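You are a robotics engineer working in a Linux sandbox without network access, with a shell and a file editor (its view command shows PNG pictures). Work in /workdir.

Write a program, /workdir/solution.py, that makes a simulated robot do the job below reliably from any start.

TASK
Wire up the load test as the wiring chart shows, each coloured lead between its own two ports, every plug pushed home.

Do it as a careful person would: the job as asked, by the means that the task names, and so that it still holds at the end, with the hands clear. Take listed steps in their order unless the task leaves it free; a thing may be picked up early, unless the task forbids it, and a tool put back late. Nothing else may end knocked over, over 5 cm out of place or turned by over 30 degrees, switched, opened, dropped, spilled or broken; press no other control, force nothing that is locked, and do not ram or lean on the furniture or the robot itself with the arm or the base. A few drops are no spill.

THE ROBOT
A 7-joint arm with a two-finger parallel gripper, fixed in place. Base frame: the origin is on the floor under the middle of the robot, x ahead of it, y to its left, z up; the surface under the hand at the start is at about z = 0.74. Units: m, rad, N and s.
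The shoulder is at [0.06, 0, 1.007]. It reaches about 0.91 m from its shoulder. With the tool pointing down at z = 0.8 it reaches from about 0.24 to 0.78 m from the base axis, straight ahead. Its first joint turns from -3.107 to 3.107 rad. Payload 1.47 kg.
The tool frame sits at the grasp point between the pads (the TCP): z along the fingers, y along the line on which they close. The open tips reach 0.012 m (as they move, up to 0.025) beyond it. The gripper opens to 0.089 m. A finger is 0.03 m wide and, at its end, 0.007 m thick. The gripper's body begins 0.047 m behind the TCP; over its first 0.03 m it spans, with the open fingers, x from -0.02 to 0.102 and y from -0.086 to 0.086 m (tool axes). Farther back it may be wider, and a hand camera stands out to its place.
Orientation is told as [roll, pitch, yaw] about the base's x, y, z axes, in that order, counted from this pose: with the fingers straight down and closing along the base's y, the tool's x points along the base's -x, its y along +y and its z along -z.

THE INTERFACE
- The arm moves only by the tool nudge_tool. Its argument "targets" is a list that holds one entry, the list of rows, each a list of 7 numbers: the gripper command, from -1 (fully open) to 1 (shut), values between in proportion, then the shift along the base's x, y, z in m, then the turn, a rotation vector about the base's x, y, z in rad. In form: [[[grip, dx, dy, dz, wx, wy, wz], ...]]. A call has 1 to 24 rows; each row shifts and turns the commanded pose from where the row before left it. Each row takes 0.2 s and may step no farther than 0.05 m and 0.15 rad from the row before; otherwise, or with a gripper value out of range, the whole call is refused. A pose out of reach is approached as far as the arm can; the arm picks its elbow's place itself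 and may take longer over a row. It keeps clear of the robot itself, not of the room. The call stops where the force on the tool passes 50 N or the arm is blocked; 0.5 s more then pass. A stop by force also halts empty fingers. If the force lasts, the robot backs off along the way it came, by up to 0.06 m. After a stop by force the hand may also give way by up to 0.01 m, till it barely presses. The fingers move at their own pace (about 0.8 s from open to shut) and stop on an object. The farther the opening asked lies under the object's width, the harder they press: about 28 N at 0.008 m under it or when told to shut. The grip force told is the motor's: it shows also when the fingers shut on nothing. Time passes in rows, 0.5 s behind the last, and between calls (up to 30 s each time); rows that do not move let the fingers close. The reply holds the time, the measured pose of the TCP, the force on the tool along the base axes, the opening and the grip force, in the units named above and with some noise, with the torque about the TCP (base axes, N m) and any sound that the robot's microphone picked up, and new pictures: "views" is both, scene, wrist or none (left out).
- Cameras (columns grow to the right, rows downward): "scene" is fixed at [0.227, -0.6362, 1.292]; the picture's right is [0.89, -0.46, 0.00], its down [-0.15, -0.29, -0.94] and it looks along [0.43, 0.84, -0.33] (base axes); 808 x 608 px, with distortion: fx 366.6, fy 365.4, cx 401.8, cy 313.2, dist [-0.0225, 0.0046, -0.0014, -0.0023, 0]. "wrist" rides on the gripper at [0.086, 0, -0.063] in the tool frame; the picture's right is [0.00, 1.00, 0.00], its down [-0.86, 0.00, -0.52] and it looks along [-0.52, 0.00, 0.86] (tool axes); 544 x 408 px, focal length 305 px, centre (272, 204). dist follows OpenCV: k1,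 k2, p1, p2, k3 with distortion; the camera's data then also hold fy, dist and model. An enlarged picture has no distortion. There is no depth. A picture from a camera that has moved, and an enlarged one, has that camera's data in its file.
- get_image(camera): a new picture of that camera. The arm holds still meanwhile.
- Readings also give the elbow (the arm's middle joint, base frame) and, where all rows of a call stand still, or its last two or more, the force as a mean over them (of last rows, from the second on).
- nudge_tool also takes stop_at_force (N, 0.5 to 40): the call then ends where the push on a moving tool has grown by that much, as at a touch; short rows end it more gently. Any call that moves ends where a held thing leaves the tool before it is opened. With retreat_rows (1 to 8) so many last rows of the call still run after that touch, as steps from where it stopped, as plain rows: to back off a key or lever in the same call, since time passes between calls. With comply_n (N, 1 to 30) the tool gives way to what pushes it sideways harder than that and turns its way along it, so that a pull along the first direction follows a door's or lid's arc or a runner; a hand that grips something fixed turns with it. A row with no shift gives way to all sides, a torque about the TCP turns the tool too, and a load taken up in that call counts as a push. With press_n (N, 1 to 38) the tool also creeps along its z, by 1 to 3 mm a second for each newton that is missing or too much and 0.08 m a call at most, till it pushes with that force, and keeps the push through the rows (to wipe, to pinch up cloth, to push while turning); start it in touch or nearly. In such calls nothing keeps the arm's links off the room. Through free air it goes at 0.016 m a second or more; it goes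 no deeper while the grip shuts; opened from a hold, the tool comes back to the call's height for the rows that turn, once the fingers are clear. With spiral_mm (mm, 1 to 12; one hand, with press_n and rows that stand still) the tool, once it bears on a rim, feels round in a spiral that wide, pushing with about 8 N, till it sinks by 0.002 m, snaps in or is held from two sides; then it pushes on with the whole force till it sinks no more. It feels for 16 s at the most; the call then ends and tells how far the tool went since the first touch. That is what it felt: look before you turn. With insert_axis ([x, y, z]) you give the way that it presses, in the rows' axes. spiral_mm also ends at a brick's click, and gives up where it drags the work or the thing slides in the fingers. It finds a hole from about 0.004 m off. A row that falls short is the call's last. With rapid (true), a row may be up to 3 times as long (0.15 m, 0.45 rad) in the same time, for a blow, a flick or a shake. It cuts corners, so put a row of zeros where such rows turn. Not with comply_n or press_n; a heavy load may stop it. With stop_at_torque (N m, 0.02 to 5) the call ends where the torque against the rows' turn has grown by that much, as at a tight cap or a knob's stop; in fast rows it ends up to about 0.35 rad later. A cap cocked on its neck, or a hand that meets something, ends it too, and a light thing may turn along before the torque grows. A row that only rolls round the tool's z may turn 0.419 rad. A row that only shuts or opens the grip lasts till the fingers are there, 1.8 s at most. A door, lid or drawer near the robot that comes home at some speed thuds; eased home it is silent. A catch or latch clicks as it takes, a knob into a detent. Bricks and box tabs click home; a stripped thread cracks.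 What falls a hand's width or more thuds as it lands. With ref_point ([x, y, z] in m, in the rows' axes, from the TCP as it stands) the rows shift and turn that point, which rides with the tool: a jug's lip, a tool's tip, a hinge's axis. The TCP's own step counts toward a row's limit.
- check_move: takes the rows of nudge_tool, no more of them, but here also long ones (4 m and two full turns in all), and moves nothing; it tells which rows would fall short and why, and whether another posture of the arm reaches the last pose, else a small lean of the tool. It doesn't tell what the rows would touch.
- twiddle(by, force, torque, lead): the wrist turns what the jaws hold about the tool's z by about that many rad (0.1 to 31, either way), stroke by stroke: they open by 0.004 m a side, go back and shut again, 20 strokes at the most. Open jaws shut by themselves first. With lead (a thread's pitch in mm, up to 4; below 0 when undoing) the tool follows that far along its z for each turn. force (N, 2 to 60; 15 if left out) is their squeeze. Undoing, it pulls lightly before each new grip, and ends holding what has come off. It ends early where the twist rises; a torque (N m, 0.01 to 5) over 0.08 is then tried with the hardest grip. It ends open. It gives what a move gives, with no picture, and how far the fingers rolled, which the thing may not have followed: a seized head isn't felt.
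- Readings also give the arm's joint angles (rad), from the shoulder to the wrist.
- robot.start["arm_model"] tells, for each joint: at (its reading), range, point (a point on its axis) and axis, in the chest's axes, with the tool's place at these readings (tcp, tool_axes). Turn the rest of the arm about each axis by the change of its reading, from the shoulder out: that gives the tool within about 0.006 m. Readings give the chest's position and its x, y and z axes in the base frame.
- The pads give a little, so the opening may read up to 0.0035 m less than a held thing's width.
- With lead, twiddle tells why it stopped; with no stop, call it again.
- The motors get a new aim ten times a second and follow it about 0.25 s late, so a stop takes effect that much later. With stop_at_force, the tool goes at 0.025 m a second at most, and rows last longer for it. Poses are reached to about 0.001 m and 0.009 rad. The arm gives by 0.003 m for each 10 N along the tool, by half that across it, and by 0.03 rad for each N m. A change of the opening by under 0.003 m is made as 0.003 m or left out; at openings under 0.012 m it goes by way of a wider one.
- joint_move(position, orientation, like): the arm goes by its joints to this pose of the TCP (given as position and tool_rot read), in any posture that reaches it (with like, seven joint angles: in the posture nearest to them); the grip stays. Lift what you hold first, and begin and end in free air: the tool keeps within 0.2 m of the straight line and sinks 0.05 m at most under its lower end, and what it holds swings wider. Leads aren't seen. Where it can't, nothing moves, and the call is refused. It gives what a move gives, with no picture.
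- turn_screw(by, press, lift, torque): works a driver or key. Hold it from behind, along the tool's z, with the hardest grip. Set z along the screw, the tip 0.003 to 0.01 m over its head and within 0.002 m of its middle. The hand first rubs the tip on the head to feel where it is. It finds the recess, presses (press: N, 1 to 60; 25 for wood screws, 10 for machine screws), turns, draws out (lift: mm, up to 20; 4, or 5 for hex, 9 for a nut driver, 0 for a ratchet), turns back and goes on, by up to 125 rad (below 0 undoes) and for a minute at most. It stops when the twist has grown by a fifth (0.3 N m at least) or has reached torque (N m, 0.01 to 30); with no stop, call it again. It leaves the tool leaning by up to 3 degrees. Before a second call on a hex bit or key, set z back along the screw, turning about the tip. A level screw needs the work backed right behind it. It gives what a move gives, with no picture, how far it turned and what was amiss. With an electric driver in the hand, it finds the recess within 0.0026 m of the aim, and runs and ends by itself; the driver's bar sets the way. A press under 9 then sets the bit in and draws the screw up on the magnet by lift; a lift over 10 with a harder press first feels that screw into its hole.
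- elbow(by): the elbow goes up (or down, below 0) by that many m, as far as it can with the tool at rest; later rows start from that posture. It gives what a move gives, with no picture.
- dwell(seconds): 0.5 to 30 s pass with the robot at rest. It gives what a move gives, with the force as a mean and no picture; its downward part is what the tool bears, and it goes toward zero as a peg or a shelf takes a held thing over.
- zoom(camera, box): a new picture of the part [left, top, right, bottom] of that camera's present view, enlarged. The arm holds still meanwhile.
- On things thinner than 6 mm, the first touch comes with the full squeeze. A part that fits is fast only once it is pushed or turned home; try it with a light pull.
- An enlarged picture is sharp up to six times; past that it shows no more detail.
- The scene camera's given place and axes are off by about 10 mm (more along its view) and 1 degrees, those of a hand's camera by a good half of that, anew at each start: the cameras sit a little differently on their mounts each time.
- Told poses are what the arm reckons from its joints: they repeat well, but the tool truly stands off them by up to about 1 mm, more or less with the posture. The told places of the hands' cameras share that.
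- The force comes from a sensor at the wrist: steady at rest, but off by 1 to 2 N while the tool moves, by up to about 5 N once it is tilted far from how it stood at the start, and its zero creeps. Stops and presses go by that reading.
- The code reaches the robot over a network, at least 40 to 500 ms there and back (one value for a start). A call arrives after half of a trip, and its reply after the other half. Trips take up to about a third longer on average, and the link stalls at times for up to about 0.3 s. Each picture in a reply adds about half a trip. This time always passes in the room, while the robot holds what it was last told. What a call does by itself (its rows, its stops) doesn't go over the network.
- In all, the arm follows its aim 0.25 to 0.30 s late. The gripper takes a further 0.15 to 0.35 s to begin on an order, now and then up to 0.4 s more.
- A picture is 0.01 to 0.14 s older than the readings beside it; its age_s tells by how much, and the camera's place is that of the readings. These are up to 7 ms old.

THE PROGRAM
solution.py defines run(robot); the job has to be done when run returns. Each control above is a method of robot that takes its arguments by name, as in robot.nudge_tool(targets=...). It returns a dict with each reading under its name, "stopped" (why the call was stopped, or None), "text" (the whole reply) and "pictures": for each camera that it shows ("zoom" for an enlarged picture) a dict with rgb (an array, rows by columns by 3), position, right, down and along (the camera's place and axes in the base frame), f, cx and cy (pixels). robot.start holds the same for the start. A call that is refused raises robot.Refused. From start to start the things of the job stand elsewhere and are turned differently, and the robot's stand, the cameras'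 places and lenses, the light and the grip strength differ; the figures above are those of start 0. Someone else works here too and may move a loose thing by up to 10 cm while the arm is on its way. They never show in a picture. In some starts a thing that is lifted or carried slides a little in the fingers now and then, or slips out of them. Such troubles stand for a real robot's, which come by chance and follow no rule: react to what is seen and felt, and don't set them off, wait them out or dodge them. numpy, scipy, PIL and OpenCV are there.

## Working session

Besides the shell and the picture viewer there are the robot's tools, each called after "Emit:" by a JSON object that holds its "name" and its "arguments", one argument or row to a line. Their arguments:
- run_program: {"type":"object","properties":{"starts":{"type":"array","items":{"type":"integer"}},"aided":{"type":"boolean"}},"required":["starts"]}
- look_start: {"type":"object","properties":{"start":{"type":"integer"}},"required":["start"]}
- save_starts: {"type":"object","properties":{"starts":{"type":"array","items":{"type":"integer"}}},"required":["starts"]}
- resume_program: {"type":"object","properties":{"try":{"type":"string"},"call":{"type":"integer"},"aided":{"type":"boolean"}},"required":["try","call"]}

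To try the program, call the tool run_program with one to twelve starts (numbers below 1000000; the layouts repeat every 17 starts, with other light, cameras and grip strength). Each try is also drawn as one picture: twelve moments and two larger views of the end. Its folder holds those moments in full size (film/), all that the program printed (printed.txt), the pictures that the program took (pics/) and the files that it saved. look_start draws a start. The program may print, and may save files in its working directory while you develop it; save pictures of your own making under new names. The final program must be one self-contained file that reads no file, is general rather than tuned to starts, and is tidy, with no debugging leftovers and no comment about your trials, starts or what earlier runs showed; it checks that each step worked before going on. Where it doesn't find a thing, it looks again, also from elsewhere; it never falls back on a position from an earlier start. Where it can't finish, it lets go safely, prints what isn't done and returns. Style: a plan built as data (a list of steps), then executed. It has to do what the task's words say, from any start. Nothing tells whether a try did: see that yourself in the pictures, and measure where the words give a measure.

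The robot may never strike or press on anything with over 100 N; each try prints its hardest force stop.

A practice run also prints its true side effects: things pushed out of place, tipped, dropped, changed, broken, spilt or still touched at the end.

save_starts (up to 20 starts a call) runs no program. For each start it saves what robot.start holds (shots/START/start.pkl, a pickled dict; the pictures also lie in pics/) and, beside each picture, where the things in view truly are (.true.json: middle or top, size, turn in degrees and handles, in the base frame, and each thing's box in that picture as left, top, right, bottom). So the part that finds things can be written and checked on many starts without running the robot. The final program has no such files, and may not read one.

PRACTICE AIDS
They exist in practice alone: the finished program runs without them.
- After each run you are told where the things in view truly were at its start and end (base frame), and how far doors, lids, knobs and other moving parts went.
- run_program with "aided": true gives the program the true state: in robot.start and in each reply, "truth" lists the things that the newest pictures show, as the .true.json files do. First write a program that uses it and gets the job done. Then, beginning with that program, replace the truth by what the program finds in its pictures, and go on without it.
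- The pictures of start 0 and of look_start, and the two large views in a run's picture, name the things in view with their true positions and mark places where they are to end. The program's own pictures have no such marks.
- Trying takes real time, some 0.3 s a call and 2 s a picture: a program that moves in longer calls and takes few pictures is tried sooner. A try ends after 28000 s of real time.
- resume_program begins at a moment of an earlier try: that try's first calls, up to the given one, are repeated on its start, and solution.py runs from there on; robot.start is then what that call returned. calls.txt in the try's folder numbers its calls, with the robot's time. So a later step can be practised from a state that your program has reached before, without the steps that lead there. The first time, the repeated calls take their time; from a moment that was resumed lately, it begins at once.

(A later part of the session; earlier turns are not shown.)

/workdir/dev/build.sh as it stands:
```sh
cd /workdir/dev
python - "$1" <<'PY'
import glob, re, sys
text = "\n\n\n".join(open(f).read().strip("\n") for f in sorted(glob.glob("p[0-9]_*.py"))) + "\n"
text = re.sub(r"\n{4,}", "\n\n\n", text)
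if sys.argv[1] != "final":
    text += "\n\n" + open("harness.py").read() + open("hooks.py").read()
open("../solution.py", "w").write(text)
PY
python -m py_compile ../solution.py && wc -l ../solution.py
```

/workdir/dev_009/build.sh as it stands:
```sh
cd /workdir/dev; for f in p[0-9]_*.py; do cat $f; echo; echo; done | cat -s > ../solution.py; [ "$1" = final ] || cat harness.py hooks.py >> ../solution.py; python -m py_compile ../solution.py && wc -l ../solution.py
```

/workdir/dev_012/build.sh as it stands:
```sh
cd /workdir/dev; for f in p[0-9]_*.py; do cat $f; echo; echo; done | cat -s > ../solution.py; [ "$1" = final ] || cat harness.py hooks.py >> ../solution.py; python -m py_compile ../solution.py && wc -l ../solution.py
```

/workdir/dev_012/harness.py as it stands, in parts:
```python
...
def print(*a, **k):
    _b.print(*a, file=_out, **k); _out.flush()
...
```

```bash
cd /workdir && python dev/rep.py 030_start97 030_start67 030_start23 030_start27 030_start32 | cut -c1-220
```

```text
== 030_start97 steps 16 shifts 2 SEATED 12 gaps [0.5, 1.0, 0.0, 0.0, 1.0, 1.5, 0.0, 0.0, 1.0, 1.5, 2.0, 0.5] real 1480
blu9  #55 (486,129,0) y-8 m0.03 dz-0.2 t8 o12.5 I2 [0.3,1.6,0.7] 0.9 P-0.3,-0.0,0.68 S fr3 F10 d16.9 r-0.0 u-1.6 G1.5
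bla6  #116 (367,67,0) y5 m0.03 dz-0.4 t8 o12.5 I2 [-0.7,1.4,1.6] 2.5 P-0.1,-0.3,0.71 S fr4 F19 d19.5 r0.2 u-2.1 G0.0
yel1  #179 (59,142,0) y14 m0.08 dz-0.5 t8 o12.5 I2 [0.3,2.0,-0.0] -0.1 P-0.1,-0.3,0.70 S fr3 F8 d17.9 r-0.6 u-0.5 G0.5
gre4  #238 (210,91,0) y-8 m0.02 dz-0.1 t8 o12.5 the plug is not in the jaws
ora10 #277 (648,102,0) y21 m0.07 dz-0.5 t8 o12.5 I2 [0.8,1.6,0.2] 0.1 P-0.2,0.0,0.68 S fr7 F18 d17.7 r-0.1 u-1.2 G2.0
blu11 #337 (557,137,0) y2 m0.03 dz-0.0 t8 o12.5 I2 [0.2,1.4,0.3] 0.3 P0.5,0.5,0.67 S fr4 F12 d19.0 r-0.3 u-1.0 G0.5
red2  #400 (207,192,0) y-10 m0.07 dz-0.3 t8 o12.5 the plug is not in the jaws
red0  #437 (210,181,0) y-9 m0.05 dz-0.2 t8 o12.9 I2 [-0.7,2.4,0.4] 0.8 P0.1,-0.2,0.74 S fr5 F16 d19.0 r-1.1 u-0.8 G0.0
gre7  #500 (277,97,0) y-7 m0.02 dz-0.5 t8 o12.5 I2 [-0.2,1.8,1.2] 1.8 P-0.1,-0.2,0.68 S fr5 F13 d19.2 r-0.4 u-1.6 G0.0
yel5  #564 (-11,158,0) y4 m0.06 dz-0.2 t8 o12.9 I2 [-0.1,1.8,0.6] 0.9 P-0.1,0.0,0.66 S fr3 F10 d18.3 r-0.1 u-1.7 G1.0
red2  #625  shift [327,260] -111 -> [256,190] -17 (5,0.02,0) dz4.5 dz4.3
red2  #662 (264,182,0) y-54 m0.04 dz-0.0 t8 o12.5 I2 [-0.1,1.2,0.3] 0.4 P0.0,-0.2,0.72 S fr7 F16 d18.1 r-0.2 u-0.7 G0.5
bla3  #725 (435,61,0) y7 m0.04 dz-0.5 t8 o12.5 I2 [-0.6,1.8,-1.2] -1.6 P-0.1,-0.5,0.69 S fr3 F11 d18.2 r-0.4 u-0.6 G0.0
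ora8  #788 (712,76,0) y22 m0.07 dz-0.3 t8 o12.5 I2 [-0.1,1.6,1.0] 1.5 P0.1,-0.0,0.70 S fr5 F21 d19.4 r-0.1 u-1.4 G0.5
gre4  #851  shift [201,81] 6 -> [201,134] 0 (24,0.02,0) dz-0.4 dz-2.4
gre4  #886 (199,135,0) y-2 m0.02 dz-0.4 t8 o12.9 I2 [-0.7,2.2,0.9] 1.6 P-0.0,-0.1,0.69 S fr4 F12 d17.8 r-0.5 u-1.5 G1.0
== 030_start67 steps 13 shifts 1 SEATED 12 gaps [0.5, 0.5, 0.5, 0.0, 0.0, 1.0, 1.0, 0.5, 0.5, 1.0, 0.5, 0.5] real 1366
red2  #48 (164,133,0) y-9 m0.04 dz-1.4 t8 o12.3 I2 [-0.9,-1.0,-0.3] -0.2 P0.4,-0.2,0.70 S fr4 F16 d19.9 r0.2 u-1.4 G0.5
gre4  #109 (265,118,0) y-5 m0.02 dz-1.5 t8 o12.3 I2 [-1.0,-1.2,-0.2] 0.1 P0.2,0.0,0.70 S fr2 F9 d19.8 r0.6 u-1.9 G0.0
blu9  #170 (491,88,0) y16 m0.05 dz-1.6 t8 o12.3 I2 [-1.6,-0.8,0.4] 1.1 P-0.2,0.3,0.70 S fr3 F12 d19.8 r-0.0 u-2.2 G1.0
bla3  #230 (377,70,0) y-13 m0.05 dz-1.5 t8 o12.3 I2 [-1.1,-0.8,-0.2] 0.0 P0.3,-0.1,0.71 S fr8 F17 d19.5 r-0.0 u-1.8 G0.0
gre7  #292 (334,124,0) y0 m0.02 dz-1.5 t8 o12.3 I2 [-1.6,-0.8,0.3] 0.9 P0.1,0.3,0.69 S fr4 F17 d20.6 r0.2 u-2.5 G0.0
bla6  #358 (446,88,0) y-39 m0.10 dz-1.4 t8 o12.3 I2 [-0.9,-0.8,0.9] 1.6 P-0.0,-0.1,0.71 S fr5 F13 d18.9 r0.2 u-2.9 G1.0
ora10 #420 (648,139,0) y12 m0.05 dz-1.3 t8 o12.3 I2 [-0.8,-1.0,-0.2] -0.0 P-0.3,0.3,0.66 S fr5 F19 d20.0 r0.4 u-2.1 G0.5
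blu11 #482 (556,68,0) y17 m0.04 dz-1.6 t8 o12.3 I2 [-1.8,-0.8,-0.0] 0.5 P-0.5,0.3,0.70 S fr3 F16 d20.7 r0.2 u-2.4 G0.5
ora8  #545 (578,153,0) y5 m0.06 dz-1.4 t8 o12.3 I2 [-0.9,-0.8,0.3] 0.8 P-0.2,-0.1,0.69 S fr4 F15 d20.2 r0.2 u-2.5 G1.0
yel5  #608 (27,147,0) y-4 m0.06 dz-1.5 t8 o12.3 I2 [-0.6,-1.0,0.2] 0.4 P0.2,-0.1,0.70 S fr3 F9 d20.1 r0.2 u-2.2 G1.0
red0  #670 (94,120,0) y-18 m0.05 dz-1.6 t8 o12.3 I2 [-0.1,-1.2,-0.1] -0.1 P0.6,-0.4,0.70 S fr4 F10 d19.5 r0.7 u-1.8 G0.5
yel1  #731  shift [-20,153] 76 -> [-9,125] 0 (4,0.02,0) dz0.2 dz-1.5
yel1  #769 (-3,117,4) y66 m0.05 dz0.0 t8 o12.3 I2 [0.3,-0.8,1.2] 1.7 P0.7,3.0,0.68 S fr7 F16 d17.3 r-0.1 u-0.5 G0.0
== 030_start23 steps 13 shifts 1 SEATED 12 gaps [0.5, 0.5, 0.5, 0.5, 0.0, 0.5, 0.0, 0.5, 0.5, 0.5, 1.5, 2.0] real 1418
red2  #56 (156,73,0) y13 m0.06 dz-0.4 t8 o12.4 I2 [0.2,1.0,-0.1] -0.3 P-0.2,-0.2,0.72 S fr7 F20 d18.6 r-0.2 u-1.0 G0.5
gre4  #117 (290,107,0) y16 m0.03 dz-0.5 t8 o12.4 I2 [-0.1,0.8,-0.1] -0.1 P-0.1,-0.1,0.72 S fr7 F17 d18.2 r-0.2 u-0.7 G0.0
blu11 #179 (497,164,0) y22 m0.10 dz0.6 t8 o12.4 I2 [-5.1,1.4,-1.7] -0.8 P-0.2,-0.3,0.71 S fr4 F14 d19.0 r-0.6 u-1.9 G1.5
ora10 #240 (787,45,0) y10 m0.05 dz-0.5 t8 o12.4 I2 [0.5,0.8,-0.2] -0.4 P-0.2,-0.4,0.70 S fr7 F18 d18.1 r-0.0 u-0.8 G0.5
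yel5  #303 (17,157,0) y-29 m0.08 dz-0.6 t8 o12.4 I2 [-0.0,1.0,-0.5] -0.8 P-0.2,-0.2,0.72 S fr4 F14 d17.7 r-0.3 u-0.8 G0.5
red0  #365 (88,86,0) y8 m0.04 dz-0.3 t8 o12.4 I2 [1.1,0.4,-0.5] -1.1 P-0.0,-0.0,0.72 S fr8 F27 d18.3 r0.4 u-1.3 G0.5
blu9  #429 (433,188,0) y29 m0.05 dz-0.4 t8 o12.4 I2 [0.1,1.2,0.5] 0.8 P-0.3,-0.3,0.74 S fr4 F13 d18.5 r-0.3 u-1.2 G0.5
gre7  #491 (357,88,0) y16 m0.03 dz-0.3 t8 o12.8 I2 [0.2,1.2,0.6] 0.9 P-0.1,-0.2,0.72 S fr6 F20 d17.8 r-0.5 u-1.1 G0.5
bla6  #554 (434,74,0) y41 m0.06 dz-0.4 t8 o12.4 I2 [0.6,1.0,0.4] 0.4 P-0.2,-0.3,0.69 S fr4 F15 d17.8 r-0.2 u-1.0 G0.0
yel1  #617 (-48,125,0) y73 m0.08 dz-0.3 t8 o12.4 I2 [0.8,1.2,-0.1] -0.4 P-0.0,-0.1,0.72 S fr4 F13 d18.6 r-0.7 u-0.4 G0.5
ora8  #680 (705,58,0) y17 m0.08 dz-0.4 t8 o12.4 I2 [1.4,1.0,0.8] 0.8 P-0.4,-0.2,0.72 S fr5 F11 d18.7 r0.0 u-1.7 G1.0
bla3  #744  shift [503,76] 51 -> [533,76] -17 (24,0.02,0) dz-0.5 dz-2.6
bla3  #782 (518,72,0) y19 m0.08 dz-0.4 t8 o12.4 I2 [-0.1,1.2,-0.0] 0.0 P0.0,-0.3,0.72 S fr6 F17 d17.8 r-0.8 u-0.6 G0.5
== 030_start27 steps 20 shifts 5 SEATED 12 gaps [0.5, 2.0, 0.5, 0.0, 1.0, 1.0, 0.5, 0.5, 1.0, 1.0, 1.0, 2.0] real 2080
yel1  #53 (56,98,0) y28 m0.07 dz1.7 t8 o12.5 I2 [1.8,-0.4,0.5] 0.2 P-0.2,-0.4,0.72 S fr6 F10 d15.4 r-0.3 u0.3 G2.0
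red0  #112 (154,144,0) y30 m0.04 dz1.7 t8 o12.5 I2 [1.8,-0.6,0.4] 0.1 P-0.4,-0.3,0.78 S fr10 F17 d16.0 r0.1 u0.5 G0.5
ora10 #175 (724,124,0) y15 m0.05 dz1.7 t8 o12.5 I2 [1.5,-0.4,0.3] 0.1 P0.4,-0.4,0.74 S fr10 F21 d16.3 r-0.1 u-0.0 G0.5
red2  #236 (224,105,0) y-17 m0.05 dz1.5 t8 o12.7 I2 [1.9,-0.4,0.3] -0.1 P-0.2,-0.2,0.75 S fr5 F13 d16.3 r-0.5 u0.1 G0.0
gre4  #296 (298,114,0) y29 m0.02 dz1.5 t8 o12.5 I2 [1.2,-0.4,0.8] 0.9 P-0.2,-0.6,0.74 S fr4 F11 d15.6 r-0.0 u0.2 G1.0
bla3  #358 (408,90,0) y4 m0.03 dz1.5 t8 o12.5 I2 [1.8,-0.6,0.1] -0.4 P-0.1,-0.1,0.73 S fr21 F24 d16.2 r0.0 u-0.4 G0.0
gre7  #421 (360,78,0) y4 m0.02 dz1.8 t8 o12.5 the plug is not in the jaws
gre7  #464 (365,67,0) y-5 m0.02 dz1.6 t8 o12.5 I2 [1.3,-1.0,1.3] 1.6 P0.1,-0.3,0.74 S fr5 F13 d17.2 r0.3 u-0.5 G0.0
bla6  #528 (484,84,0) y5 m0.04 dz1.7 t8 o12.5 I2 [0.8,-0.8,1.6] 2.1 P0.3,-0.2,0.74 S fr2 F15 d16.7 r0.2 u-1.1 G0.5
blu9  #593 (583,129,0) y-12 m0.04 dz1.2 t8 o12.5 I2 [1.5,-0.4,1.6] 2.0 P0.3,-1.4,0.77 S fr6 F16 d15.2 r-0.4 u-0.1 G1.0
ora8  #658 (646,144,0) y18 m0.06 dz1.5 t8 o12.7 I2 [1.2,-0.8,1.1] 1.3 P-0.1,-0.6,0.78 S fr3 F13 d16.9 r0.5 u-0.7 G1.0
yel5  #720  shift [115,65] 30 -> [94,86] 0 (5,0.02,0) dz1.8 dz-0.1
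yel5  #755 (95,88,0) y20 m0.08 dz1.5 t8 o12.5 I2 [2.0,-0.8,1.2] 1.3 P0.3,-0.7,0.76 S fr10 F20 d16.6 r-0.2 u-0.3 G1.0
blu11 #818  shift [375,60] -34 -> [429,115] 17 (24,0.02,26) dz8.7 shift TUG shift [365,93] -> [353,203] 66 dz6.7 something is under the fingers something is under the fingers
blu11 #862  shift [376,58] -25 -> [430,112] 17 (49,0.014,1) dz0.9 dz3.4
blu11 #898 (387,60,0) y-18 m0.03 landed 12.0 dz37.8 landed 24.0 dz44.5 dz38.3 something is under the fingers
blu11 #945 (386,60,0) y-17 m0.02 landed 12.0 dz20.2 dz10.2 something is under the fingers
blu11 #991  shift TUG shift [362,117] -> [347,225] 94 dz1.3 dz1.1
blu11 #1028  shift [375,68] -21 -> [429,122] 17 (65,0.014,0) dz1.0 dz3.3
blu11 #1064 (388,71,0) y-16 m0.03 landed 12.0 dz6.7 landed 24.0 dz22.2 landed 36.0 dz33.3 dz0.8 dz0.8 t8 o12.7 I2 [1.5,-0.6,2.3] 3.0 P0.5,-1.5,0.79 S fr8 F13 d14.8 r-0.2 u-0.1 G2.0
== 030_start32 steps 20 shifts 5 SEATED 12 gaps [0.5, 0.5, 2.0, 0.5, 0.0, 1.0, 0.5, 1.5, 1.0, 1.0, 2.0, 1.0] real 2033
ora10 #50 (754,128,0) y9 m0.06 dz0.6 t8 o12.4 I2 [0.7,-0.4,0.6] 0.7 P-0.1,0.0,0.73 S fr4 F12 d16.7 r-0.0 u-0.7 G2.0
bla6  #111 (474,117,0) y6 m0.04 dz0.5 t8 o12.4 I2 [0.1,-0.8,1.5] 2.1 P-0.0,0.3,0.76 S fr7 F23 d18.2 r0.1 u-2.2 G0.0
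blu9  #174 (510,116,0) y2 m0.02 dz0.5 t8 o12.4 I2 [0.7,-0.4,1.2] 1.6 P-0.2,0.4,0.72 S fr3 F8 d16.9 r-0.2 u-1.6 G1.5
yel5  #234 (79,157,0) y30 m0.07 dz0.4 t8 o12.4 I2 [0.2,-0.8,0.8] 1.2 P-0.2,0.2,0.77 S fr4 F13 d17.9 r0.3 u-1.2 G1.0
red2  #295 (147,170,0) y13 m0.04 dz0.6 t8 o12.4 I2 [0.7,-0.6,0.2] 0.1 P-0.1,-0.0,0.75 S fr3 F9 d16.2 r-0.3 u-0.3 G2.0
blu11 #355 (580,113,0) y7 m0.03 dz0.5 t8 o12.8 I2 [-0.2,-0.6,0.3] 0.5 P-0.3,-0.0,0.77 S fr5 F13 d18.0 r0.2 u-0.5 G1.5
ora8  #415 (674,140,0) y11 m0.05 dz0.5 t8 o12.4 I2 [0.7,-0.6,0.7] 0.9 P-0.1,0.2,0.79 S fr6 F18 d18.1 r0.1 u-2.1 G1.0
gre7  #478 (260,75,0) y-17 m0.03 dz0.6 t8 o12.4 I2 [0.5,-0.2,0.8] 1.1 P-0.2,-0.2,0.70 S fr6 F16 d16.8 r-0.2 u-0.6 G1.5
gre4  #541 (195,55,0) y-17 m0.03 dz0.5 t8 o12.4 I2 [0.8,-0.6,-0.2] -0.5 P-0.1,0.2,0.72 S fr3 F14 d17.7 r-0.0 u-0.3 G0.0
red0  #601 (214,153,0) y18 m0.05 dz0.3 t8 o12.4 I2 [1.3,-1.0,0.1] -0.2 P-0.1,0.2,0.79 S fr7 F16 d17.6 r0.2 u-0.9 G0.5
bla3  #664  shift [401,122] -7 -> [359,122] -7 (104,0.014,0) dz0.5 dz1.3
bla3  #699  shift [395,129] -25 -> [424,100] -17 (118,0.014,0) dz4.0 shift TUG shift [419,151] -> [487,237] 57 dz0.6 dz-1.6 the lead is not in the jaws
bla3  #747 (394,126,0) y-21 m0.17 landed 36.0 dz7.8 landed 12.0 dz9.3 landed 24.0 dz4.0 dz4.6 dz4.6 t8 o11.1 the plug is not in the jaws
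yel1  #803  shift [61,198] 89 -> [40,177] 0 (5,0.02,0) dz0.6 dz-1.5
yel1  #866 (44,181,0) y38 m0.05 dz0.4 t8 o12.4 I2 [0.9,-0.4,0.1] -0.1 P0.0,0.2,0.76 S fr5 F15 d17.4 r-0.5 u-0.6 G0.5
bla3  #927  shift TUG shift [437,157] -> [502,246] 93 dz0.6 dz-2.1
bla3  #962 (385,120,0) y-4 m0.22 landed 12.0 dz3.7 dz2.6 dz2.6 t8 o12.8 shift [385,119] -3 -> [434,99] 17 (93,0.014,0) dz5.1 the lead did not follow
bla3  #1010 (437,100,0) y-7 m0.08 landed 12.0 dz0.6 dz0.6 t8 o12.4 shift [234,127] -1 -> [234,113] 0 putdown dz1.4 the lead did not follow
bla3  #1059  shift [350,139] -27 -> [378,128] -17 (4,0.02,0) dz3.0 dz1.4
bla3  #1097 (384,129,0) y-6 m0.24 landed 24.0 dz0.2 dz0.2 t8 o12.4 I2 [-0.5,1.0,4.7] 7.4 P0.0,0.0,0.73 S fr28 F29 d21.4 r-1.7 u-3.5 G0.0
```

```bash
cd /workdir && bash dev/build.sh final && diff v/final_029.py solution.py; awk 'length>120' solution.py | wc -l; grep -n "open(\|truth\|pickle\|imwrite" solution.py; cp solution.py v/final_031.py; ls runs | sed 's/.*start//' | sort -nu | tr '\n' ' '
```

```text
1429 ../solution.py
852c852
<     along, across = np.arange(-0.034, 0.03, cell), np.arange(-24, 25) * cell
---
>     along, across = np.arange(-0.034, 0.03, cell), np.arange(-34, 35) * cell
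854,857c854,867
<     sides = np.log(strip.min(axis=-1)[:, np.abs(np.abs(across) - 0.0035) < 0.0007].mean(axis=1) + 15)
<     rise = ndimage.gaussian_filter1d(sides, 5, order=1) * (along < 0.012)
<     shoulder = int(rise.argmax())
<     if rise[shoulder] < 0.02:
---
>     low, grey = strip.min(axis=-1), np.log(strip.mean(axis=-1) + 15)
>     slope = np.abs(ndimage.gaussian_filter(grey, (3, 1), order=(0, 1)))
>     options = []
>     for middle in np.flatnonzero(np.abs(across) < 0.0027):
>         sides = np.log(low[:, np.abs(np.abs(across - across[middle]) - 0.0035) < 0.0006].mean(axis=1) + 15)
>         rise = ndimage.gaussian_filter1d(sides, 5, order=1) * (along < 0.012)
>         shoulder = int(rise.argmax())
>         walls, ground = (image[shoulder + 20:shoulder + 38].mean(axis=0) for image in (slope, grey))
>         pin = np.sqrt(walls[middle - 10:middle - 7].max() * walls[middle + 8:middle + 11].max())
>         # Unlike a finger's edge, the pin has the same bare bench on both sides.
>         bare = np.exp(-((ground[middle - 13] - ground[middle + 13]) / 0.15) ** 2)
>         if rise[shoulder] > 0.02:
>             options.append((rise[shoulder] * pin * bare, middle, shoulder))
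>     if not options:
859,861c869
<     slope = np.abs(ndimage.gaussian_filter(np.log(strip.mean(axis=-1) + 15), (3, 1), order=(0, 1)))
<     walls = slope[shoulder + 20:shoulder + 38].mean(axis=0)
<     middle = 10 + int(np.argmax(np.minimum(walls[:-20], walls[20:]) * np.hanning(len(walls) - 20) ** 0.3))
---
>     _, middle, shoulder = max(options)
0
0 1 2 3 4 5 6 7 8 9 10 11 14 15 16 18 19 21 23 24 25 27 28 29 30 31 32 34 36 37 39 40 43 45 46 47 48 49 50 52 53 55 57 58 59 60 61 62 63 64 66 67 68 71 72 73 74 76 77 78 79 81 82 83 84 85 86 87 88 89 90 91 92 93 97 
```

Emit:
{"name": "run_program", "arguments": {
  "starts": [94,95,96,98,99,100,101,102,103,104,109,114],
  "aided": false
}}

```text
start 94: the program ran to its end; ended at 2482 s after 1312 calls; force stops 0; side effects: none; picture: runs/031_start94/film.png
truly, at the start (base frame, m): red lead middle [0.131, 0.354, 0.743]; red plug middle [0.159, 0.498, 0.746], turned -25.0 degrees; red plug middle [0.221, 0.458, 0.747], turned -22.0 degrees; yellow lead middle [0.05, 0.572, 0.742]; yellow plug middle [0.125, 0.693, 0.746], turned -46.0 degrees; yellow plug middle [0.173, 0.644, 0.746], turned -46.0 degrees; black lead middle [0.221, 0.377, 0.743]; black plug middle [0.337, 0.459, 0.746], turned -68.0 degrees; black plug middle [0.362, 0.396, 0.746], turned -68.0 degrees; green lead middle [0.13, 0.505, 0.743]; green plug middle [0.234, 0.599, 0.746], turned -62.0 degrees; green plug middle [0.265, 0.539, 0.746], turned -63.0 degrees; orange lead middle [0.427, 0.125, 0.743]; orange plug middle [0.531, 0.23, 0.746], turned -58.0 degrees; orange plug middle [0.557, 0.165, 0.746], turned -52.0 degrees; blue lead middle [0.403, 0.161, 0.744]
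truly, at the end (base frame, m): red lead middle [0.12, 0.631, 0.765]; red plug middle [0.129, 0.779, 0.786], turned -45.0 degrees; red plug middle [0.231, 0.677, 0.786], turned 56.0 degrees; yellow lead middle [0.179, 0.586, 0.778]; yellow plug middle [0.164, 0.744, 0.786], turned -45.0 degrees; yellow plug middle [0.355, 0.552, 0.786], turned -45.0 degrees; black lead middle [0.232, 0.542, 0.778]; black plug middle [0.262, 0.644, 0.786], turned -45.0 degrees; black plug middle [0.385, 0.523, 0.786], turned -45.0 degrees; green lead middle [0.251, 0.541, 0.776]; green plug middle [0.295, 0.613, 0.786], turned -45.0 degrees; green plug middle [0.415, 0.493, 0.786], turned -45.0 degrees; orange lead middle [0.408, 0.313, 0.763]; orange plug middle [0.444, 0.463, 0.786], turned -45.0 degrees; orange plug middle [0.564, 0.345, 0.786], turned -45.0 degrees; blue lead middle [0.438, 0.286, 0.761]

start 95: the program ran to its end; ended at 3598 s after 2007 calls; force stops 45, the hardest at 80 N; side effects: none; picture: runs/031_start95/film.png
truly, at the start (base frame, m): red lead middle [0.362, 0.158, 0.742]; red plug middle [0.464, 0.257, 0.746], turned -60.0 degrees; red plug middle [0.498, 0.198, 0.746], turned -60.0 degrees; yellow lead middle [0.394, 0.313, 0.742]; yellow plug middle [0.509, 0.355, 0.746], turned -61.0 degrees; yellow plug middle [0.542, 0.295, 0.746], turned -61.0 degrees; black lead middle [0.383, -0.044, 0.745]; black plug middle [0.519, 0.001, 0.746], turned -80.0 degrees; black plug middle [0.524, -0.07, 0.746], turned -88.0 degrees; green lead middle [0.389, 0.016, 0.742]; green plug middle [0.494, 0.112, 0.746], turned -61.0 degrees; green plug middle [0.527, 0.052, 0.746], turned -63.0 degrees; orange lead middle [0.342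, -0.317, 0.742]; orange plug middle [0.467, -0.247, 0.746], turned -75.0 degrees; orange plug middle [0.485, -0.313, 0.746], turned -75.0 degrees; blue lead middle [0.347, -0.111, 0.743]
truly, at the end (base frame, m): red lead middle [0.459, 0.336, 0.761]; red plug middle [0.592, 0.41, 0.786], turned -90.0 degrees; red plug middle [0.592, 0.265, 0.786], turned -90.0 degrees; yellow lead middle [0.477, 0.24, 0.764]; yellow plug middle [0.593, 0.36, 0.786], turned -90.0 degrees; yellow plug middle [0.592, 0.089, 0.786], turned -90.0 degrees; black lead middle [0.493, 0.071, 0.771]; black plug middle [0.592, 0.22, 0.786], turned -89.0 degrees; black plug middle [0.592, 0.047, 0.786], turned -90.0 degrees; green lead middle [0.472, 0.069, 0.76]; green plug middle [0.591, 0.175, 0.786], turned -90.0 degrees; green plug middle [0.592, 0.005, 0.786], turned -90.0 degrees; orange lead middle [0.475, -0.089, 0.779]; orange plug middle [0.592, -0.037, 0.786], turned 91.0 degrees; orange plug middle [0.592, -0.205, 0.786], turned -91.0 degrees; blue lead middle [0.499, -0.116, 0.77]

start 96: the program ran to its end; ended at 1697 s after 1046 calls; force stops 0; side effects: none; picture: runs/031_start96/film.png
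truly, at the start (base frame, m): red lead middle [0.163, 0.474, 0.742]; red plug middle [0.183, 0.613, 0.746], turned -25.0 degrees; red plug middle [0.245, 0.592, 0.746], turned -24.0 degrees; yellow lead middle [0.006, 0.553, 0.742]; yellow plug middle [0.051, 0.688, 0.746], turned -32.0 degrees; yellow plug middle [0.109, 0.652, 0.746], turned -32.0 degrees; black lead middle [0.377, 0.259, 0.743]; black plug middle [0.419, 0.395, 0.746], turned -30.0 degrees; black plug middle [0.478, 0.36, 0.746], turned -34.0 degrees; green lead middle [0.215, 0.458, 0.744]; green plug middle [0.34, 0.528, 0.746], turned -75.0 degrees; green plug middle [0.357, 0.461, 0.746], turned -70.0 degrees; orange lead middle [0.442, 0.03, 0.742]; orange plug middle [0.487, 0.165, 0.746], turned -32.0 degrees; orange plug middle [0.545, 0.129, 0.746], turned -32.0 degrees; blue lead middle [0.413, 0.203, 0.743]
truly, at the end (base frame, m): red lead middle [0.125, 0.596, 0.761]; red plug middle [0.164, 0.744, 0.786], turned -45.0 degrees; red plug middle [0.267, 0.642, 0.786], turned -45.0 degrees; yellow lead middle [0.22, 0.54, 0.772]; yellow plug middle [0.391, 0.517, 0.786], turned -45.0 degrees; yellow plug middle [0.199, 0.709, 0.786], turned -45.0 degrees; black lead middle [0.336, 0.438, 0.764]; black plug middle [0.299, 0.61, 0.786], turned -44.0 degrees; black plug middle [0.42, 0.487, 0.786], turned -45.0 degrees; green lead middle [0.296, 0.43, 0.756]; green plug middle [0.33, 0.578, 0.786], turned -45.0 degrees; green plug middle [0.45, 0.457, 0.786], turned -45.0 degrees; orange lead middle [0.438, 0.291, 0.762]; orange plug middle [0.48, 0.428, 0.786], turned -45.0 degrees; orange plug middle [0.599, 0.309, 0.786], turned -45.0 degrees; blue lead middle [0.489, 0.236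, 0.76]

start 98: the program ran to its end; ended at 1632 s after 978 calls; force stops 0; side effects: none; picture: runs/031_start98/film.png
truly, at the start (base frame, m): red lead middle [0.348, 0.298, 0.743]; red plug middle [0.489, 0.283, 0.746], turned -105.0 degrees; red plug middle [0.466, 0.22, 0.746], turned -110.0 degrees; yellow lead middle [0.38, 0.358, 0.743]; yellow plug middle [0.483, 0.455, 0.746], turned -63.0 degrees; yellow plug middle [0.516, 0.396, 0.746], turned -67.0 degrees; black lead middle [0.408, -0.029, 0.742]; black plug middle [0.529, 0.046, 0.746], turned -72.0 degrees; black plug middle [0.55, -0.019, 0.746], turned -72.0 degrees; green lead middle [0.343, 0.154, 0.742]; green plug middle [0.48, 0.116, 0.746], turned -119.0 degrees; green plug middle [0.447, 0.057, 0.746], turned -119.0 degrees; orange lead middle [0.292, -0.199, 0.742]; orange plug middle [0.433, -0.221, 0.746], turned -113.0 degrees; orange plug middle [0.407, -0.284, 0.746], turned -113.0 degrees; blue lead middle [0.37, -0.19, 0.747]
truly, at the end (base frame, m): red lead middle [0.495, 0.376, 0.766]; red plug middle [0.591, 0.265, 0.786], turned -90.0 degrees; red plug middle [0.592, 0.41, 0.786], turned -90.0 degrees; yellow lead middle [0.5, 0.258, 0.776]; yellow plug middle [0.592, 0.089, 0.786], turned -91.0 degrees; yellow plug middle [0.592, 0.36, 0.786], turned 90.0 degrees; black lead middle [0.461, 0.126, 0.764]; black plug middle [0.592, 0.22, 0.786], turned -90.0 degrees; black plug middle [0.592, 0.047, 0.786], turned -90.0 degrees; green lead middle [0.462, 0.103, 0.761]; green plug middle [0.592, 0.175, 0.786], turned -90.0 degrees; green plug middle [0.592, 0.005, 0.786], turned -90.0 degrees; orange lead middle [0.461, -0.135, 0.762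]; orange plug middle [0.592, -0.037, 0.786], turned -90.0 degrees; orange plug middle [0.592, -0.205, 0.786], turned -90.0 degrees; blue lead middle [0.462, -0.158, 0.762]

start 99: the program ran to its end; ended at 1515 s after 897 calls; force stops 0; side effects: none; picture: runs/031_start99/film.png
truly, at the start (base frame, m): red lead middle [0.453, 0.071, 0.742]; red plug middle [0.582, 0.012, 0.746], turned -128.0 degrees; red plug middle [0.54, -0.041, 0.746], turned -128.0 degrees; yellow lead middle [0.37, 0.104, 0.743]; yellow plug middle [0.487, 0.184, 0.746], turned -69.0 degrees; yellow plug middle [0.513, 0.118, 0.747], turned -73.0 degrees; black lead middle [0.432, -0.268, 0.742]; black plug middle [0.574, -0.259, 0.746], turned -100.0 degrees; black plug middle [0.562, -0.326, 0.746], turned -100.0 degrees; green lead middle [0.379, -0.154, 0.742]; green plug middle [0.521, -0.145, 0.746], turned -100.0 degrees; green plug middle [0.509, -0.212, 0.746], turned -100.0 degrees; orange lead middle [0.393, -0.596, 0.742]; orange plug middle [0.513, -0.52, 0.746], turned -71.0 degrees; orange plug middle [0.535, -0.585, 0.746], turned -71.0 degrees; blue lead middle [0.467, -0.442, 0.742]
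truly, at the end (base frame, m): red lead middle [0.53, 0.089, 0.761]; red plug middle [0.642, 0.015, 0.786], turned -90.0 degrees; red plug middle [0.642, 0.16, 0.786], turned -90.0 degrees; yellow lead middle [0.531, -0.012, 0.769]; yellow plug middle [0.642, -0.161, 0.786], turned -90.0 degrees; yellow plug middle [0.642, 0.11, 0.786], turned -90.0 degrees; black lead middle [0.511, -0.115, 0.763]; black plug middle [0.642, -0.03, 0.786], turned -90.0 degrees; black plug middle [0.642, -0.203, 0.786], turned -90.0 degrees; green lead middle [0.512, -0.147, 0.761]; green plug middle [0.642, -0.075, 0.786], turned -90.0 degrees; green plug middle [0.642, -0.245, 0.786], turned -90.0 degrees; orange lead middle [0.526, -0.369, 0.771]; orange plug middle [0.642, -0.287, 0.786], turned 92.0 degrees; orange plug middle [0.641, -0.455, 0.786], turned -90.0 degrees; blue lead middle [0.512, -0.413, 0.761]

start 100: the program ran to its end; ended at 2810 s after 1619 calls; force stops 1, the hardest at 108 N; side effects: none; picture: runs/031_start100/film.png
truly, at the start (base frame, m): red lead middle [0.185, 0.326, 0.742]; red plug middle [0.229, 0.461, 0.746], turned -32.0 degrees; red plug middle [0.287, 0.425, 0.746], turned -32.0 degrees; yellow lead middle [0.12, 0.394, 0.742]; yellow plug middle [0.124, 0.537, 0.746], turned -15.0 degrees; yellow plug middle [0.19, 0.518, 0.746], turned -15.0 degrees; black lead middle [0.385, 0.181, 0.742]; black plug middle [0.445, 0.309, 0.746], turned -39.0 degrees; black plug middle [0.498, 0.267, 0.746], turned -39.0 degrees; green lead middle [0.292, 0.369, 0.742]; green plug middle [0.345, 0.507, 0.746], turned -63.0 degrees; green plug middle [0.377, 0.447, 0.746], turned -63.0 degrees; orange lead middle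 [0.581, -0.032, 0.742]; orange plug middle [0.633, 0.1, 0.746], turned -35.0 degrees; orange plug middle [0.688, 0.061, 0.746], turned -35.0 degrees; blue lead middle [0.455, 0.117, 0.742]
truly, at the end (base frame, m): red lead middle [0.212, 0.531, 0.761]; red plug middle [0.337, 0.571, 0.786], turned -45.0 degrees; red plug middle [0.235, 0.674, 0.786], turned -45.0 degrees; yellow lead middle [0.284, 0.456, 0.761]; yellow plug middle [0.27, 0.638, 0.786], turned -45.0 degrees; yellow plug middle [0.461, 0.446, 0.786], turned -45.0 degrees; black lead middle [0.356, 0.446, 0.775]; black plug middle [0.369, 0.539, 0.786], turned -45.0 degrees; black plug middle [0.491, 0.417, 0.786], turned -45.0 degrees; green lead middle [0.389, 0.361, 0.766]; green plug middle [0.401, 0.507, 0.786], turned -45.0 degrees; green plug middle [0.521, 0.387, 0.786], turned -45.0 degrees; orange lead middle [0.534, 0.212, 0.769]; orange plug middle [0.551, 0.357, 0.786], turned 136.0 degrees; orange plug middle [0.67, 0.239, 0.786], turned -45.0 degrees; blue lead middle [0.539, 0.192, 0.764]

start 101: the program ran to its end; ended at 1471 s after 848 calls; force stops 0; side effects: none; picture: runs/031_start101/film.png
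truly, at the start (base frame, m): red lead middle [0.343, 0.3, 0.742]; red plug middle [0.484, 0.313, 0.746], turned -99.0 degrees; red plug middle [0.474, 0.246, 0.746], turned -99.0 degrees; yellow lead middle [0.324, 0.427, 0.742]; yellow plug middle [0.464, 0.451, 0.746], turned -94.0 degrees; yellow plug middle [0.46, 0.383, 0.746], turned -94.0 degrees; black lead middle [0.395, 0.032, 0.742]; black plug middle [0.537, 0.032, 0.746], turned -104.0 degrees; black plug middle [0.521, -0.034, 0.746], turned -104.0 degrees; green lead middle [0.348, 0.124, 0.742]; green plug middle [0.489, 0.146, 0.746], turned -95.0 degrees; green plug middle [0.483, 0.078, 0.746], turned -95.0 degrees; orange lead middle [0.325, -0.234, 0.742]; orange plug middle [0.453, -0.171, 0.746], turned -78.0 degrees; orange plug middle [0.468, -0.238, 0.746], turned -78.0 degrees; blue lead middle [0.399, -0.152, 0.743]
truly, at the end (base frame, m): red lead middle [0.462, 0.318, 0.759]; red plug middle [0.591, 0.41, 0.786], turned -90.0 degrees; red plug middle [0.591, 0.265, 0.786], turned -90.0 degrees; yellow lead middle [0.474, 0.221, 0.765]; yellow plug middle [0.592, 0.36, 0.786], turned -90.0 degrees; yellow plug middle [0.592, 0.089, 0.786], turned -90.0 degrees; black lead middle [0.461, 0.136, 0.762]; black plug middle [0.593, 0.22, 0.786], turned -90.0 degrees; black plug middle [0.592, 0.047, 0.786], turned -90.0 degrees; green lead middle [0.461, 0.1, 0.76]; green plug middle [0.592, 0.175, 0.786], turned -90.0 degrees; green plug middle [0.591, 0.005, 0.786], turned -90.0 degrees; orange lead middle [0.463, -0.137, 0.761]; orange plug middle [0.592, -0.037, 0.786], turned -90.0 degrees; orange plug middle [0.592, -0.205, 0.786], turned -90.0 degrees; blue lead middle [0.462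, -0.159, 0.762]

start 102: the program ran to its end; ended at 1565 s after 888 calls; force stops 0; side effects: none; picture: runs/031_start102/film.png
truly, at the start (base frame, m): red lead middle [0.355, 0.283, 0.742]; red plug middle [0.398, 0.419, 0.746], turned -31.0 degrees; red plug middle [0.456, 0.383, 0.746], turned -31.0 degrees; yellow lead middle [0.223, 0.435, 0.742]; yellow plug middle [0.313, 0.545, 0.746], turned -53.0 degrees; yellow plug middle [0.354, 0.491, 0.746], turned -53.0 degrees; black lead middle [0.501, 0.144, 0.742]; black plug middle [0.59, 0.255, 0.746], turned -52.0 degrees; black plug middle [0.631, 0.201, 0.746], turned -52.0 degrees; green lead middle [0.404, 0.202, 0.742]; green plug middle [0.488, 0.317, 0.746], turned -50.0 degrees; green plug middle [0.532, 0.264, 0.746], turned -50.0 degrees; orange lead middle [0.688, -0.087, 0.742]; orange plug middle [0.739, 0.047, 0.746], turned -35.0 degrees; orange plug middle [0.795, 0.008, 0.746], turned -35.0 degrees; blue lead middle [0.584, 0.017, 0.742]
truly, at the end (base frame, m): red lead middle [0.333, 0.416, 0.76]; red plug middle [0.443, 0.465, 0.786], turned -45.0 degrees; red plug middle [0.34, 0.566, 0.786], turned -45.0 degrees; yellow lead middle [0.391, 0.366, 0.771]; yellow plug middle [0.568, 0.341, 0.786], turned -45.0 degrees; yellow plug middle [0.376, 0.532, 0.786], turned -45.0 degrees; black lead middle [0.447, 0.275, 0.765]; black plug middle [0.474, 0.432, 0.786], turned -45.0 degrees; black plug middle [0.598, 0.311, 0.786], turned -45.0 degrees; green lead middle [0.467, 0.268, 0.754]; green plug middle [0.507, 0.401, 0.786], turned -45.0 degrees; green plug middle [0.627, 0.281, 0.786], turned -45.0 degrees; orange lead middle [0.639, 0.087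, 0.761]; orange plug middle [0.657, 0.252, 0.786], turned -45.0 degrees; orange plug middle [0.775, 0.132, 0.786], turned -45.0 degrees; blue lead middle [0.651, 0.073, 0.762]

start 103: the program ran to its end; ended at 1502 s after 875 calls; force stops 0; side effects: none; picture: runs/031_start103/film.png
truly, at the start (base frame, m): red lead middle [0.093, 0.484, 0.742]; red plug middle [0.201, 0.577, 0.746], turned -63.0 degrees; red plug middle [0.231, 0.517, 0.746], turned -63.0 degrees; yellow lead middle [0.013, 0.552, 0.742]; yellow plug middle [0.117, 0.649, 0.746], turned -61.0 degrees; yellow plug middle [0.15, 0.59, 0.746], turned -61.0 degrees; black lead middle [0.332, 0.289, 0.742]; black plug middle [0.452, 0.365, 0.746], turned -71.0 degrees; black plug middle [0.474, 0.301, 0.746], turned -71.0 degrees; green lead middle [0.261, 0.406, 0.742]; green plug middle [0.379, 0.485, 0.746], turned -70.0 degrees; green plug middle [0.403, 0.421, 0.746], turned -70.0 degrees; orange lead middle [0.512, 0.005, 0.743]; orange plug middle [0.538, 0.144, 0.746], turned -27.0 degrees; orange plug middle [0.601, 0.118, 0.746], turned -24.0 degrees; blue lead middle [0.5, 0.122, 0.742]
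truly, at the end (base frame, m): red lead middle [0.171, 0.552, 0.759]; red plug middle [0.199, 0.708, 0.786], turned -45.0 degrees; red plug middle [0.301, 0.605, 0.786], turned -45.0 degrees; yellow lead middle [0.248, 0.491, 0.765]; yellow plug middle [0.234, 0.673, 0.786], turned -45.0 degrees; yellow plug middle [0.426, 0.482, 0.786], turned -45.0 degrees; black lead middle [0.3, 0.422, 0.762]; black plug middle [0.334, 0.575, 0.786], turned -45.0 degrees; black plug middle [0.456, 0.452, 0.786], turned -45.0 degrees; green lead middle [0.328, 0.395, 0.76]; green plug middle [0.365, 0.542, 0.786], turned -45.0 degrees; green plug middle [0.486, 0.423, 0.786], turned -45.0 degrees; orange lead middle [0.479, 0.242, 0.763]; orange plug middle [0.515, 0.392, 0.786], turned -45.0 degrees; orange plug middle [0.634, 0.274, 0.786], turned -45.0 degrees; blue lead middle [0.512, 0.211, 0.762]

start 104: the program ran to its end; ended at 1348 s after 815 calls; force stops 0; side effects: none; picture: runs/031_start104/film.png
truly, at the start (base frame, m): red lead middle [0.205, 0.496, 0.742]; red plug middle [0.29, 0.61, 0.746], turned -51.0 degrees; red plug middle [0.333, 0.557, 0.746], turned -51.0 degrees; yellow lead middle [0.012, 0.579, 0.742]; yellow plug middle [0.13, 0.658, 0.746], turned -70.0 degrees; yellow plug middle [0.154, 0.594, 0.746], turned -70.0 degrees; black lead middle [0.314, 0.351, 0.743]; black plug middle [0.444, 0.411, 0.746], turned -77.0 degrees; black plug middle [0.455, 0.343, 0.746], turned -81.0 degrees; green lead middle [0.245, 0.386, 0.743]; green plug middle [0.345, 0.493, 0.746], turned -58.0 degrees; green plug middle [0.373, 0.437, 0.747], turned -49.0 degrees; orange lead middle [0.46, 0.076, 0.741]; orange plug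 middle [0.509, 0.209, 0.746], turned -37.0 degrees; orange plug middle [0.566, 0.171, 0.746], turned -34.0 degrees; blue lead middle [0.492, 0.191, 0.742]
truly, at the end (base frame, m): red lead middle [0.223, 0.595, 0.76]; red plug middle [0.337, 0.642, 0.786], turned -45.0 degrees; red plug middle [0.234, 0.743, 0.786], turned -45.0 degrees; yellow lead middle [0.283, 0.542, 0.772]; yellow plug middle [0.461, 0.517, 0.786], turned -45.0 degrees; yellow plug middle [0.269, 0.708, 0.786], turned -45.0 degrees; black lead middle [0.35, 0.467, 0.766]; black plug middle [0.491, 0.488, 0.786], turned -45.0 degrees; black plug middle [0.368, 0.609, 0.786], turned -45.0 degrees; green lead middle [0.361, 0.434, 0.76]; green plug middle [0.401, 0.578, 0.786], turned -45.0 degrees; green plug middle [0.521, 0.458, 0.786], turned -45.0 degrees; orange lead middle [0.514, 0.278, 0.763]; orange plug middle [0.55, 0.428, 0.786], turned -45.0 degrees; orange plug middle [0.669, 0.309, 0.786], turned -45.0 degrees; blue lead middle [0.547, 0.247, 0.762]

start 109: the program ran to its end; ended at 1435 s after 902 calls; force stops 0; side effects: none; picture: runs/031_start109/film.png
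truly, at the start (base frame, m): red lead middle [0.051, 0.566, 0.743]; red plug middle [0.145, 0.672, 0.746], turned -57.0 degrees; red plug middle [0.184, 0.616, 0.746], turned -57.0 degrees; yellow lead middle [-0.083, 0.56, 0.742]; yellow plug middle [0.029, 0.647, 0.746], turned -65.0 degrees; yellow plug middle [0.061, 0.58, 0.746], turned -69.0 degrees; black lead middle [0.32, 0.305, 0.742]; black plug middle [0.357, 0.443, 0.746], turned -29.0 degrees; black plug middle [0.417, 0.41, 0.746], turned -29.0 degrees; green lead middle [0.166, 0.458, 0.742]; green plug middle [0.273, 0.551, 0.746], turned -63.0 degrees; green plug middle [0.305, 0.491, 0.746], turned -63.0 degrees; orange lead middle [0.39, 0.107, 0.742]; orange plug middle [0.485, 0.207, 0.747], turned -52.0 degrees; orange plug middle [0.528, 0.154, 0.746], turned -53.0 degrees; blue lead middle [0.417, 0.167, 0.744]
truly, at the end (base frame, m): red lead middle [0.086, 0.632, 0.762]; red plug middle [0.128, 0.779, 0.786], turned -45.0 degrees; red plug middle [0.23, 0.676, 0.786], turned -45.0 degrees; yellow lead middle [0.175, 0.566, 0.763]; yellow plug middle [0.164, 0.744, 0.786], turned -45.0 degrees; yellow plug middle [0.356, 0.553, 0.786], turned -45.0 degrees; black lead middle [0.23, 0.492, 0.762]; black plug middle [0.262, 0.644, 0.786], turned -45.0 degrees; black plug middle [0.385, 0.523, 0.786], turned -45.0 degrees; green lead middle [0.255, 0.47, 0.76]; green plug middle [0.295, 0.613, 0.786], turned -45.0 degrees; green plug middle [0.415, 0.493, 0.786], turned -45.0 degrees; orange lead middle [0.42, 0.326, 0.766]; orange plug middle [0.444, 0.463, 0.786], turned -45.0 degrees; orange plug middle [0.563, 0.345, 0.786], turned -45.0 degrees; blue lead middle [0.43, 0.307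, 0.757]

start 114: the program ran to its end; ended at 1528 s after 857 calls; force stops 0; side effects: none; picture: runs/031_start114/film.png
truly, at the start (base frame, m): red lead middle [0.058, 0.398, 0.741]; red plug middle [0.15, 0.508, 0.747], turned -55.0 degrees; red plug middle [0.19, 0.449, 0.746], turned -50.0 degrees; yellow lead middle [-0.02, 0.548, 0.742]; yellow plug middle [0.022, 0.684, 0.746], turned -31.0 degrees; yellow plug middle [0.08, 0.649, 0.746], turned -31.0 degrees; black lead middle [0.289, 0.356, 0.742]; black plug middle [0.352, 0.484, 0.746], turned -40.0 degrees; black plug middle [0.404, 0.44, 0.746], turned -40.0 degrees; green lead middle [0.138, 0.464, 0.742]; green plug middle [0.224, 0.578, 0.746], turned -52.0 degrees; green plug middle [0.267, 0.525, 0.746], turned -52.0 degrees; orange lead middle [0.501, 0.12, 0.742]; orange plug middle [0.524, 0.26, 0.746], turned -23.0 degrees; orange plug middle [0.587, 0.233, 0.746], turned -23.0 degrees; blue lead middle [0.303, 0.243, 0.742]
truly, at the end (base frame, m): red lead middle [0.103, 0.649, 0.772]; red plug middle [0.128, 0.779, 0.786], turned -45.0 degrees; red plug middle [0.231, 0.677, 0.786], turned -45.0 degrees; yellow lead middle [0.179, 0.605, 0.772]; yellow plug middle [0.356, 0.553, 0.786], turned -46.0 degrees; yellow plug middle [0.163, 0.743, 0.786], turned -45.0 degrees; black lead middle [0.252, 0.49, 0.764]; black plug middle [0.385, 0.522, 0.786], turned -45.0 degrees; black plug middle [0.263, 0.645, 0.786], turned -45.0 degrees; green lead middle [0.25, 0.478, 0.759]; green plug middle [0.295, 0.614, 0.786], turned -45.0 degrees; green plug middle [0.415, 0.493, 0.786], turned -45.0 degrees; orange lead middle [0.442, 0.307, 0.766]; orange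 plug middle [0.564, 0.345, 0.786], turned -45.0 degrees; orange plug middle [0.445, 0.464, 0.786], turned -45.0 degrees; blue lead middle [0.438, 0.286, 0.761]
```

```bash
cd /workdir; for r in 95 100 94; do echo "== $r: $(cat runs/031_start$r/printed.txt)"; grep -v "^[0-9]* [0-9.]* s [a-z_]*$" runs/031_start$r/calls.txt | head -70; done; python - <<'EOF'
import glob, os, json, numpy as np
num = lambda f: int(os.path.basename(f).split("_")[0])
for r in sorted(glob.glob("/workdir/runs/031_*")):
    z = sorted(glob.glob(f"{r}/pics/*_zoom.json"), key=num); J=[json.load(open(f)) for f in z]
    print(r[-8:], "".join("c" if j["f"] < 800 else ("h" if j["along"][2] < -0.85 else "p") for j in J), [num(f) for f,j in zip(z,J) if j['f']<800][:-11])
EOF
```

```text
== 95: 
== 100: 
== 94: 
start100 hpchpchpchpchpchpchpchpchpchpchpchpccccccccccccc [114, 183, 250, 315, 380, 443, 510, 574, 639, 704, 905, 1652, 1655]
start101 hpchpchpchpchpchpchpchpchpchpchpchpccccccccccccc [106, 173, 240, 307, 370, 435, 501, 568, 632, 696, 760, 867, 870]
start102 hpchpchpchpchpchpchpchpchpchpchpchpccccccccccccc [109, 177, 242, 305, 370, 438, 514, 578, 642, 742, 805, 907, 910]
start103 hpchpchpchpchpchpchpchpchpchpchpchpccccccccccccc [109, 180, 248, 314, 381, 448, 514, 578, 641, 705, 767, 895, 898]
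start104 hpchpchpchpchpchpchpchpchpchpchpchpccccccccccccc [112, 179, 245, 310, 376, 441, 510, 574, 639, 702, 765, 832, 835]
start109 hpchpchpchpchpchpchphpchpchpchpchpchpccccccccccccc [117, 187, 254, 318, 382, 446, 529, 594, 657, 720, 820, 922, 925]
start114 hpchpchpchpchpchpchpchpchpchpchpchpccccccccccccc [115, 184, 251, 317, 388, 450, 514, 578, 643, 707, 774, 877, 880]
_start94 hpchpchpchpchpchpchpchpchpchpchpchpccccccccccccc [117, 186, 252, 319, 383, 448, 513, 577, 643, 706, 1108, 1346, 1349]
_start95 hpchpchpchpchpchpchpchpchpchpchpchpccchpccccccccccccccccccccccccccc [107, 179, 245, 309, 375, 442, 507, 576, 645, 714, 778, 1533, 1536, 1539, 1952, 1955, 1958, 1985, 2011, 2014, 2017, 2020, 2023, 2026, 2031, 2035, 2038, 2041, 2044, 2047]
_start96 hpchpchpchpchpchpchpchpchpchpchpchpccccccccccccc [109, 180, 248, 314, 413, 476, 545, 609, 673, 735, 839, 1069, 1072]
_start98 hpchpchhpchpchpchpchpchpchpchpchpchpccccccccccccc [116, 185, 304, 368, 432, 547, 609, 674, 738, 800, 898, 999, 1002]
_start99 hpchpchpchpchpchpchpchpchpchpchpchpccccccccccccc [118, 188, 253, 322, 386, 453, 559, 623, 687, 754, 818, 919, 922]
```

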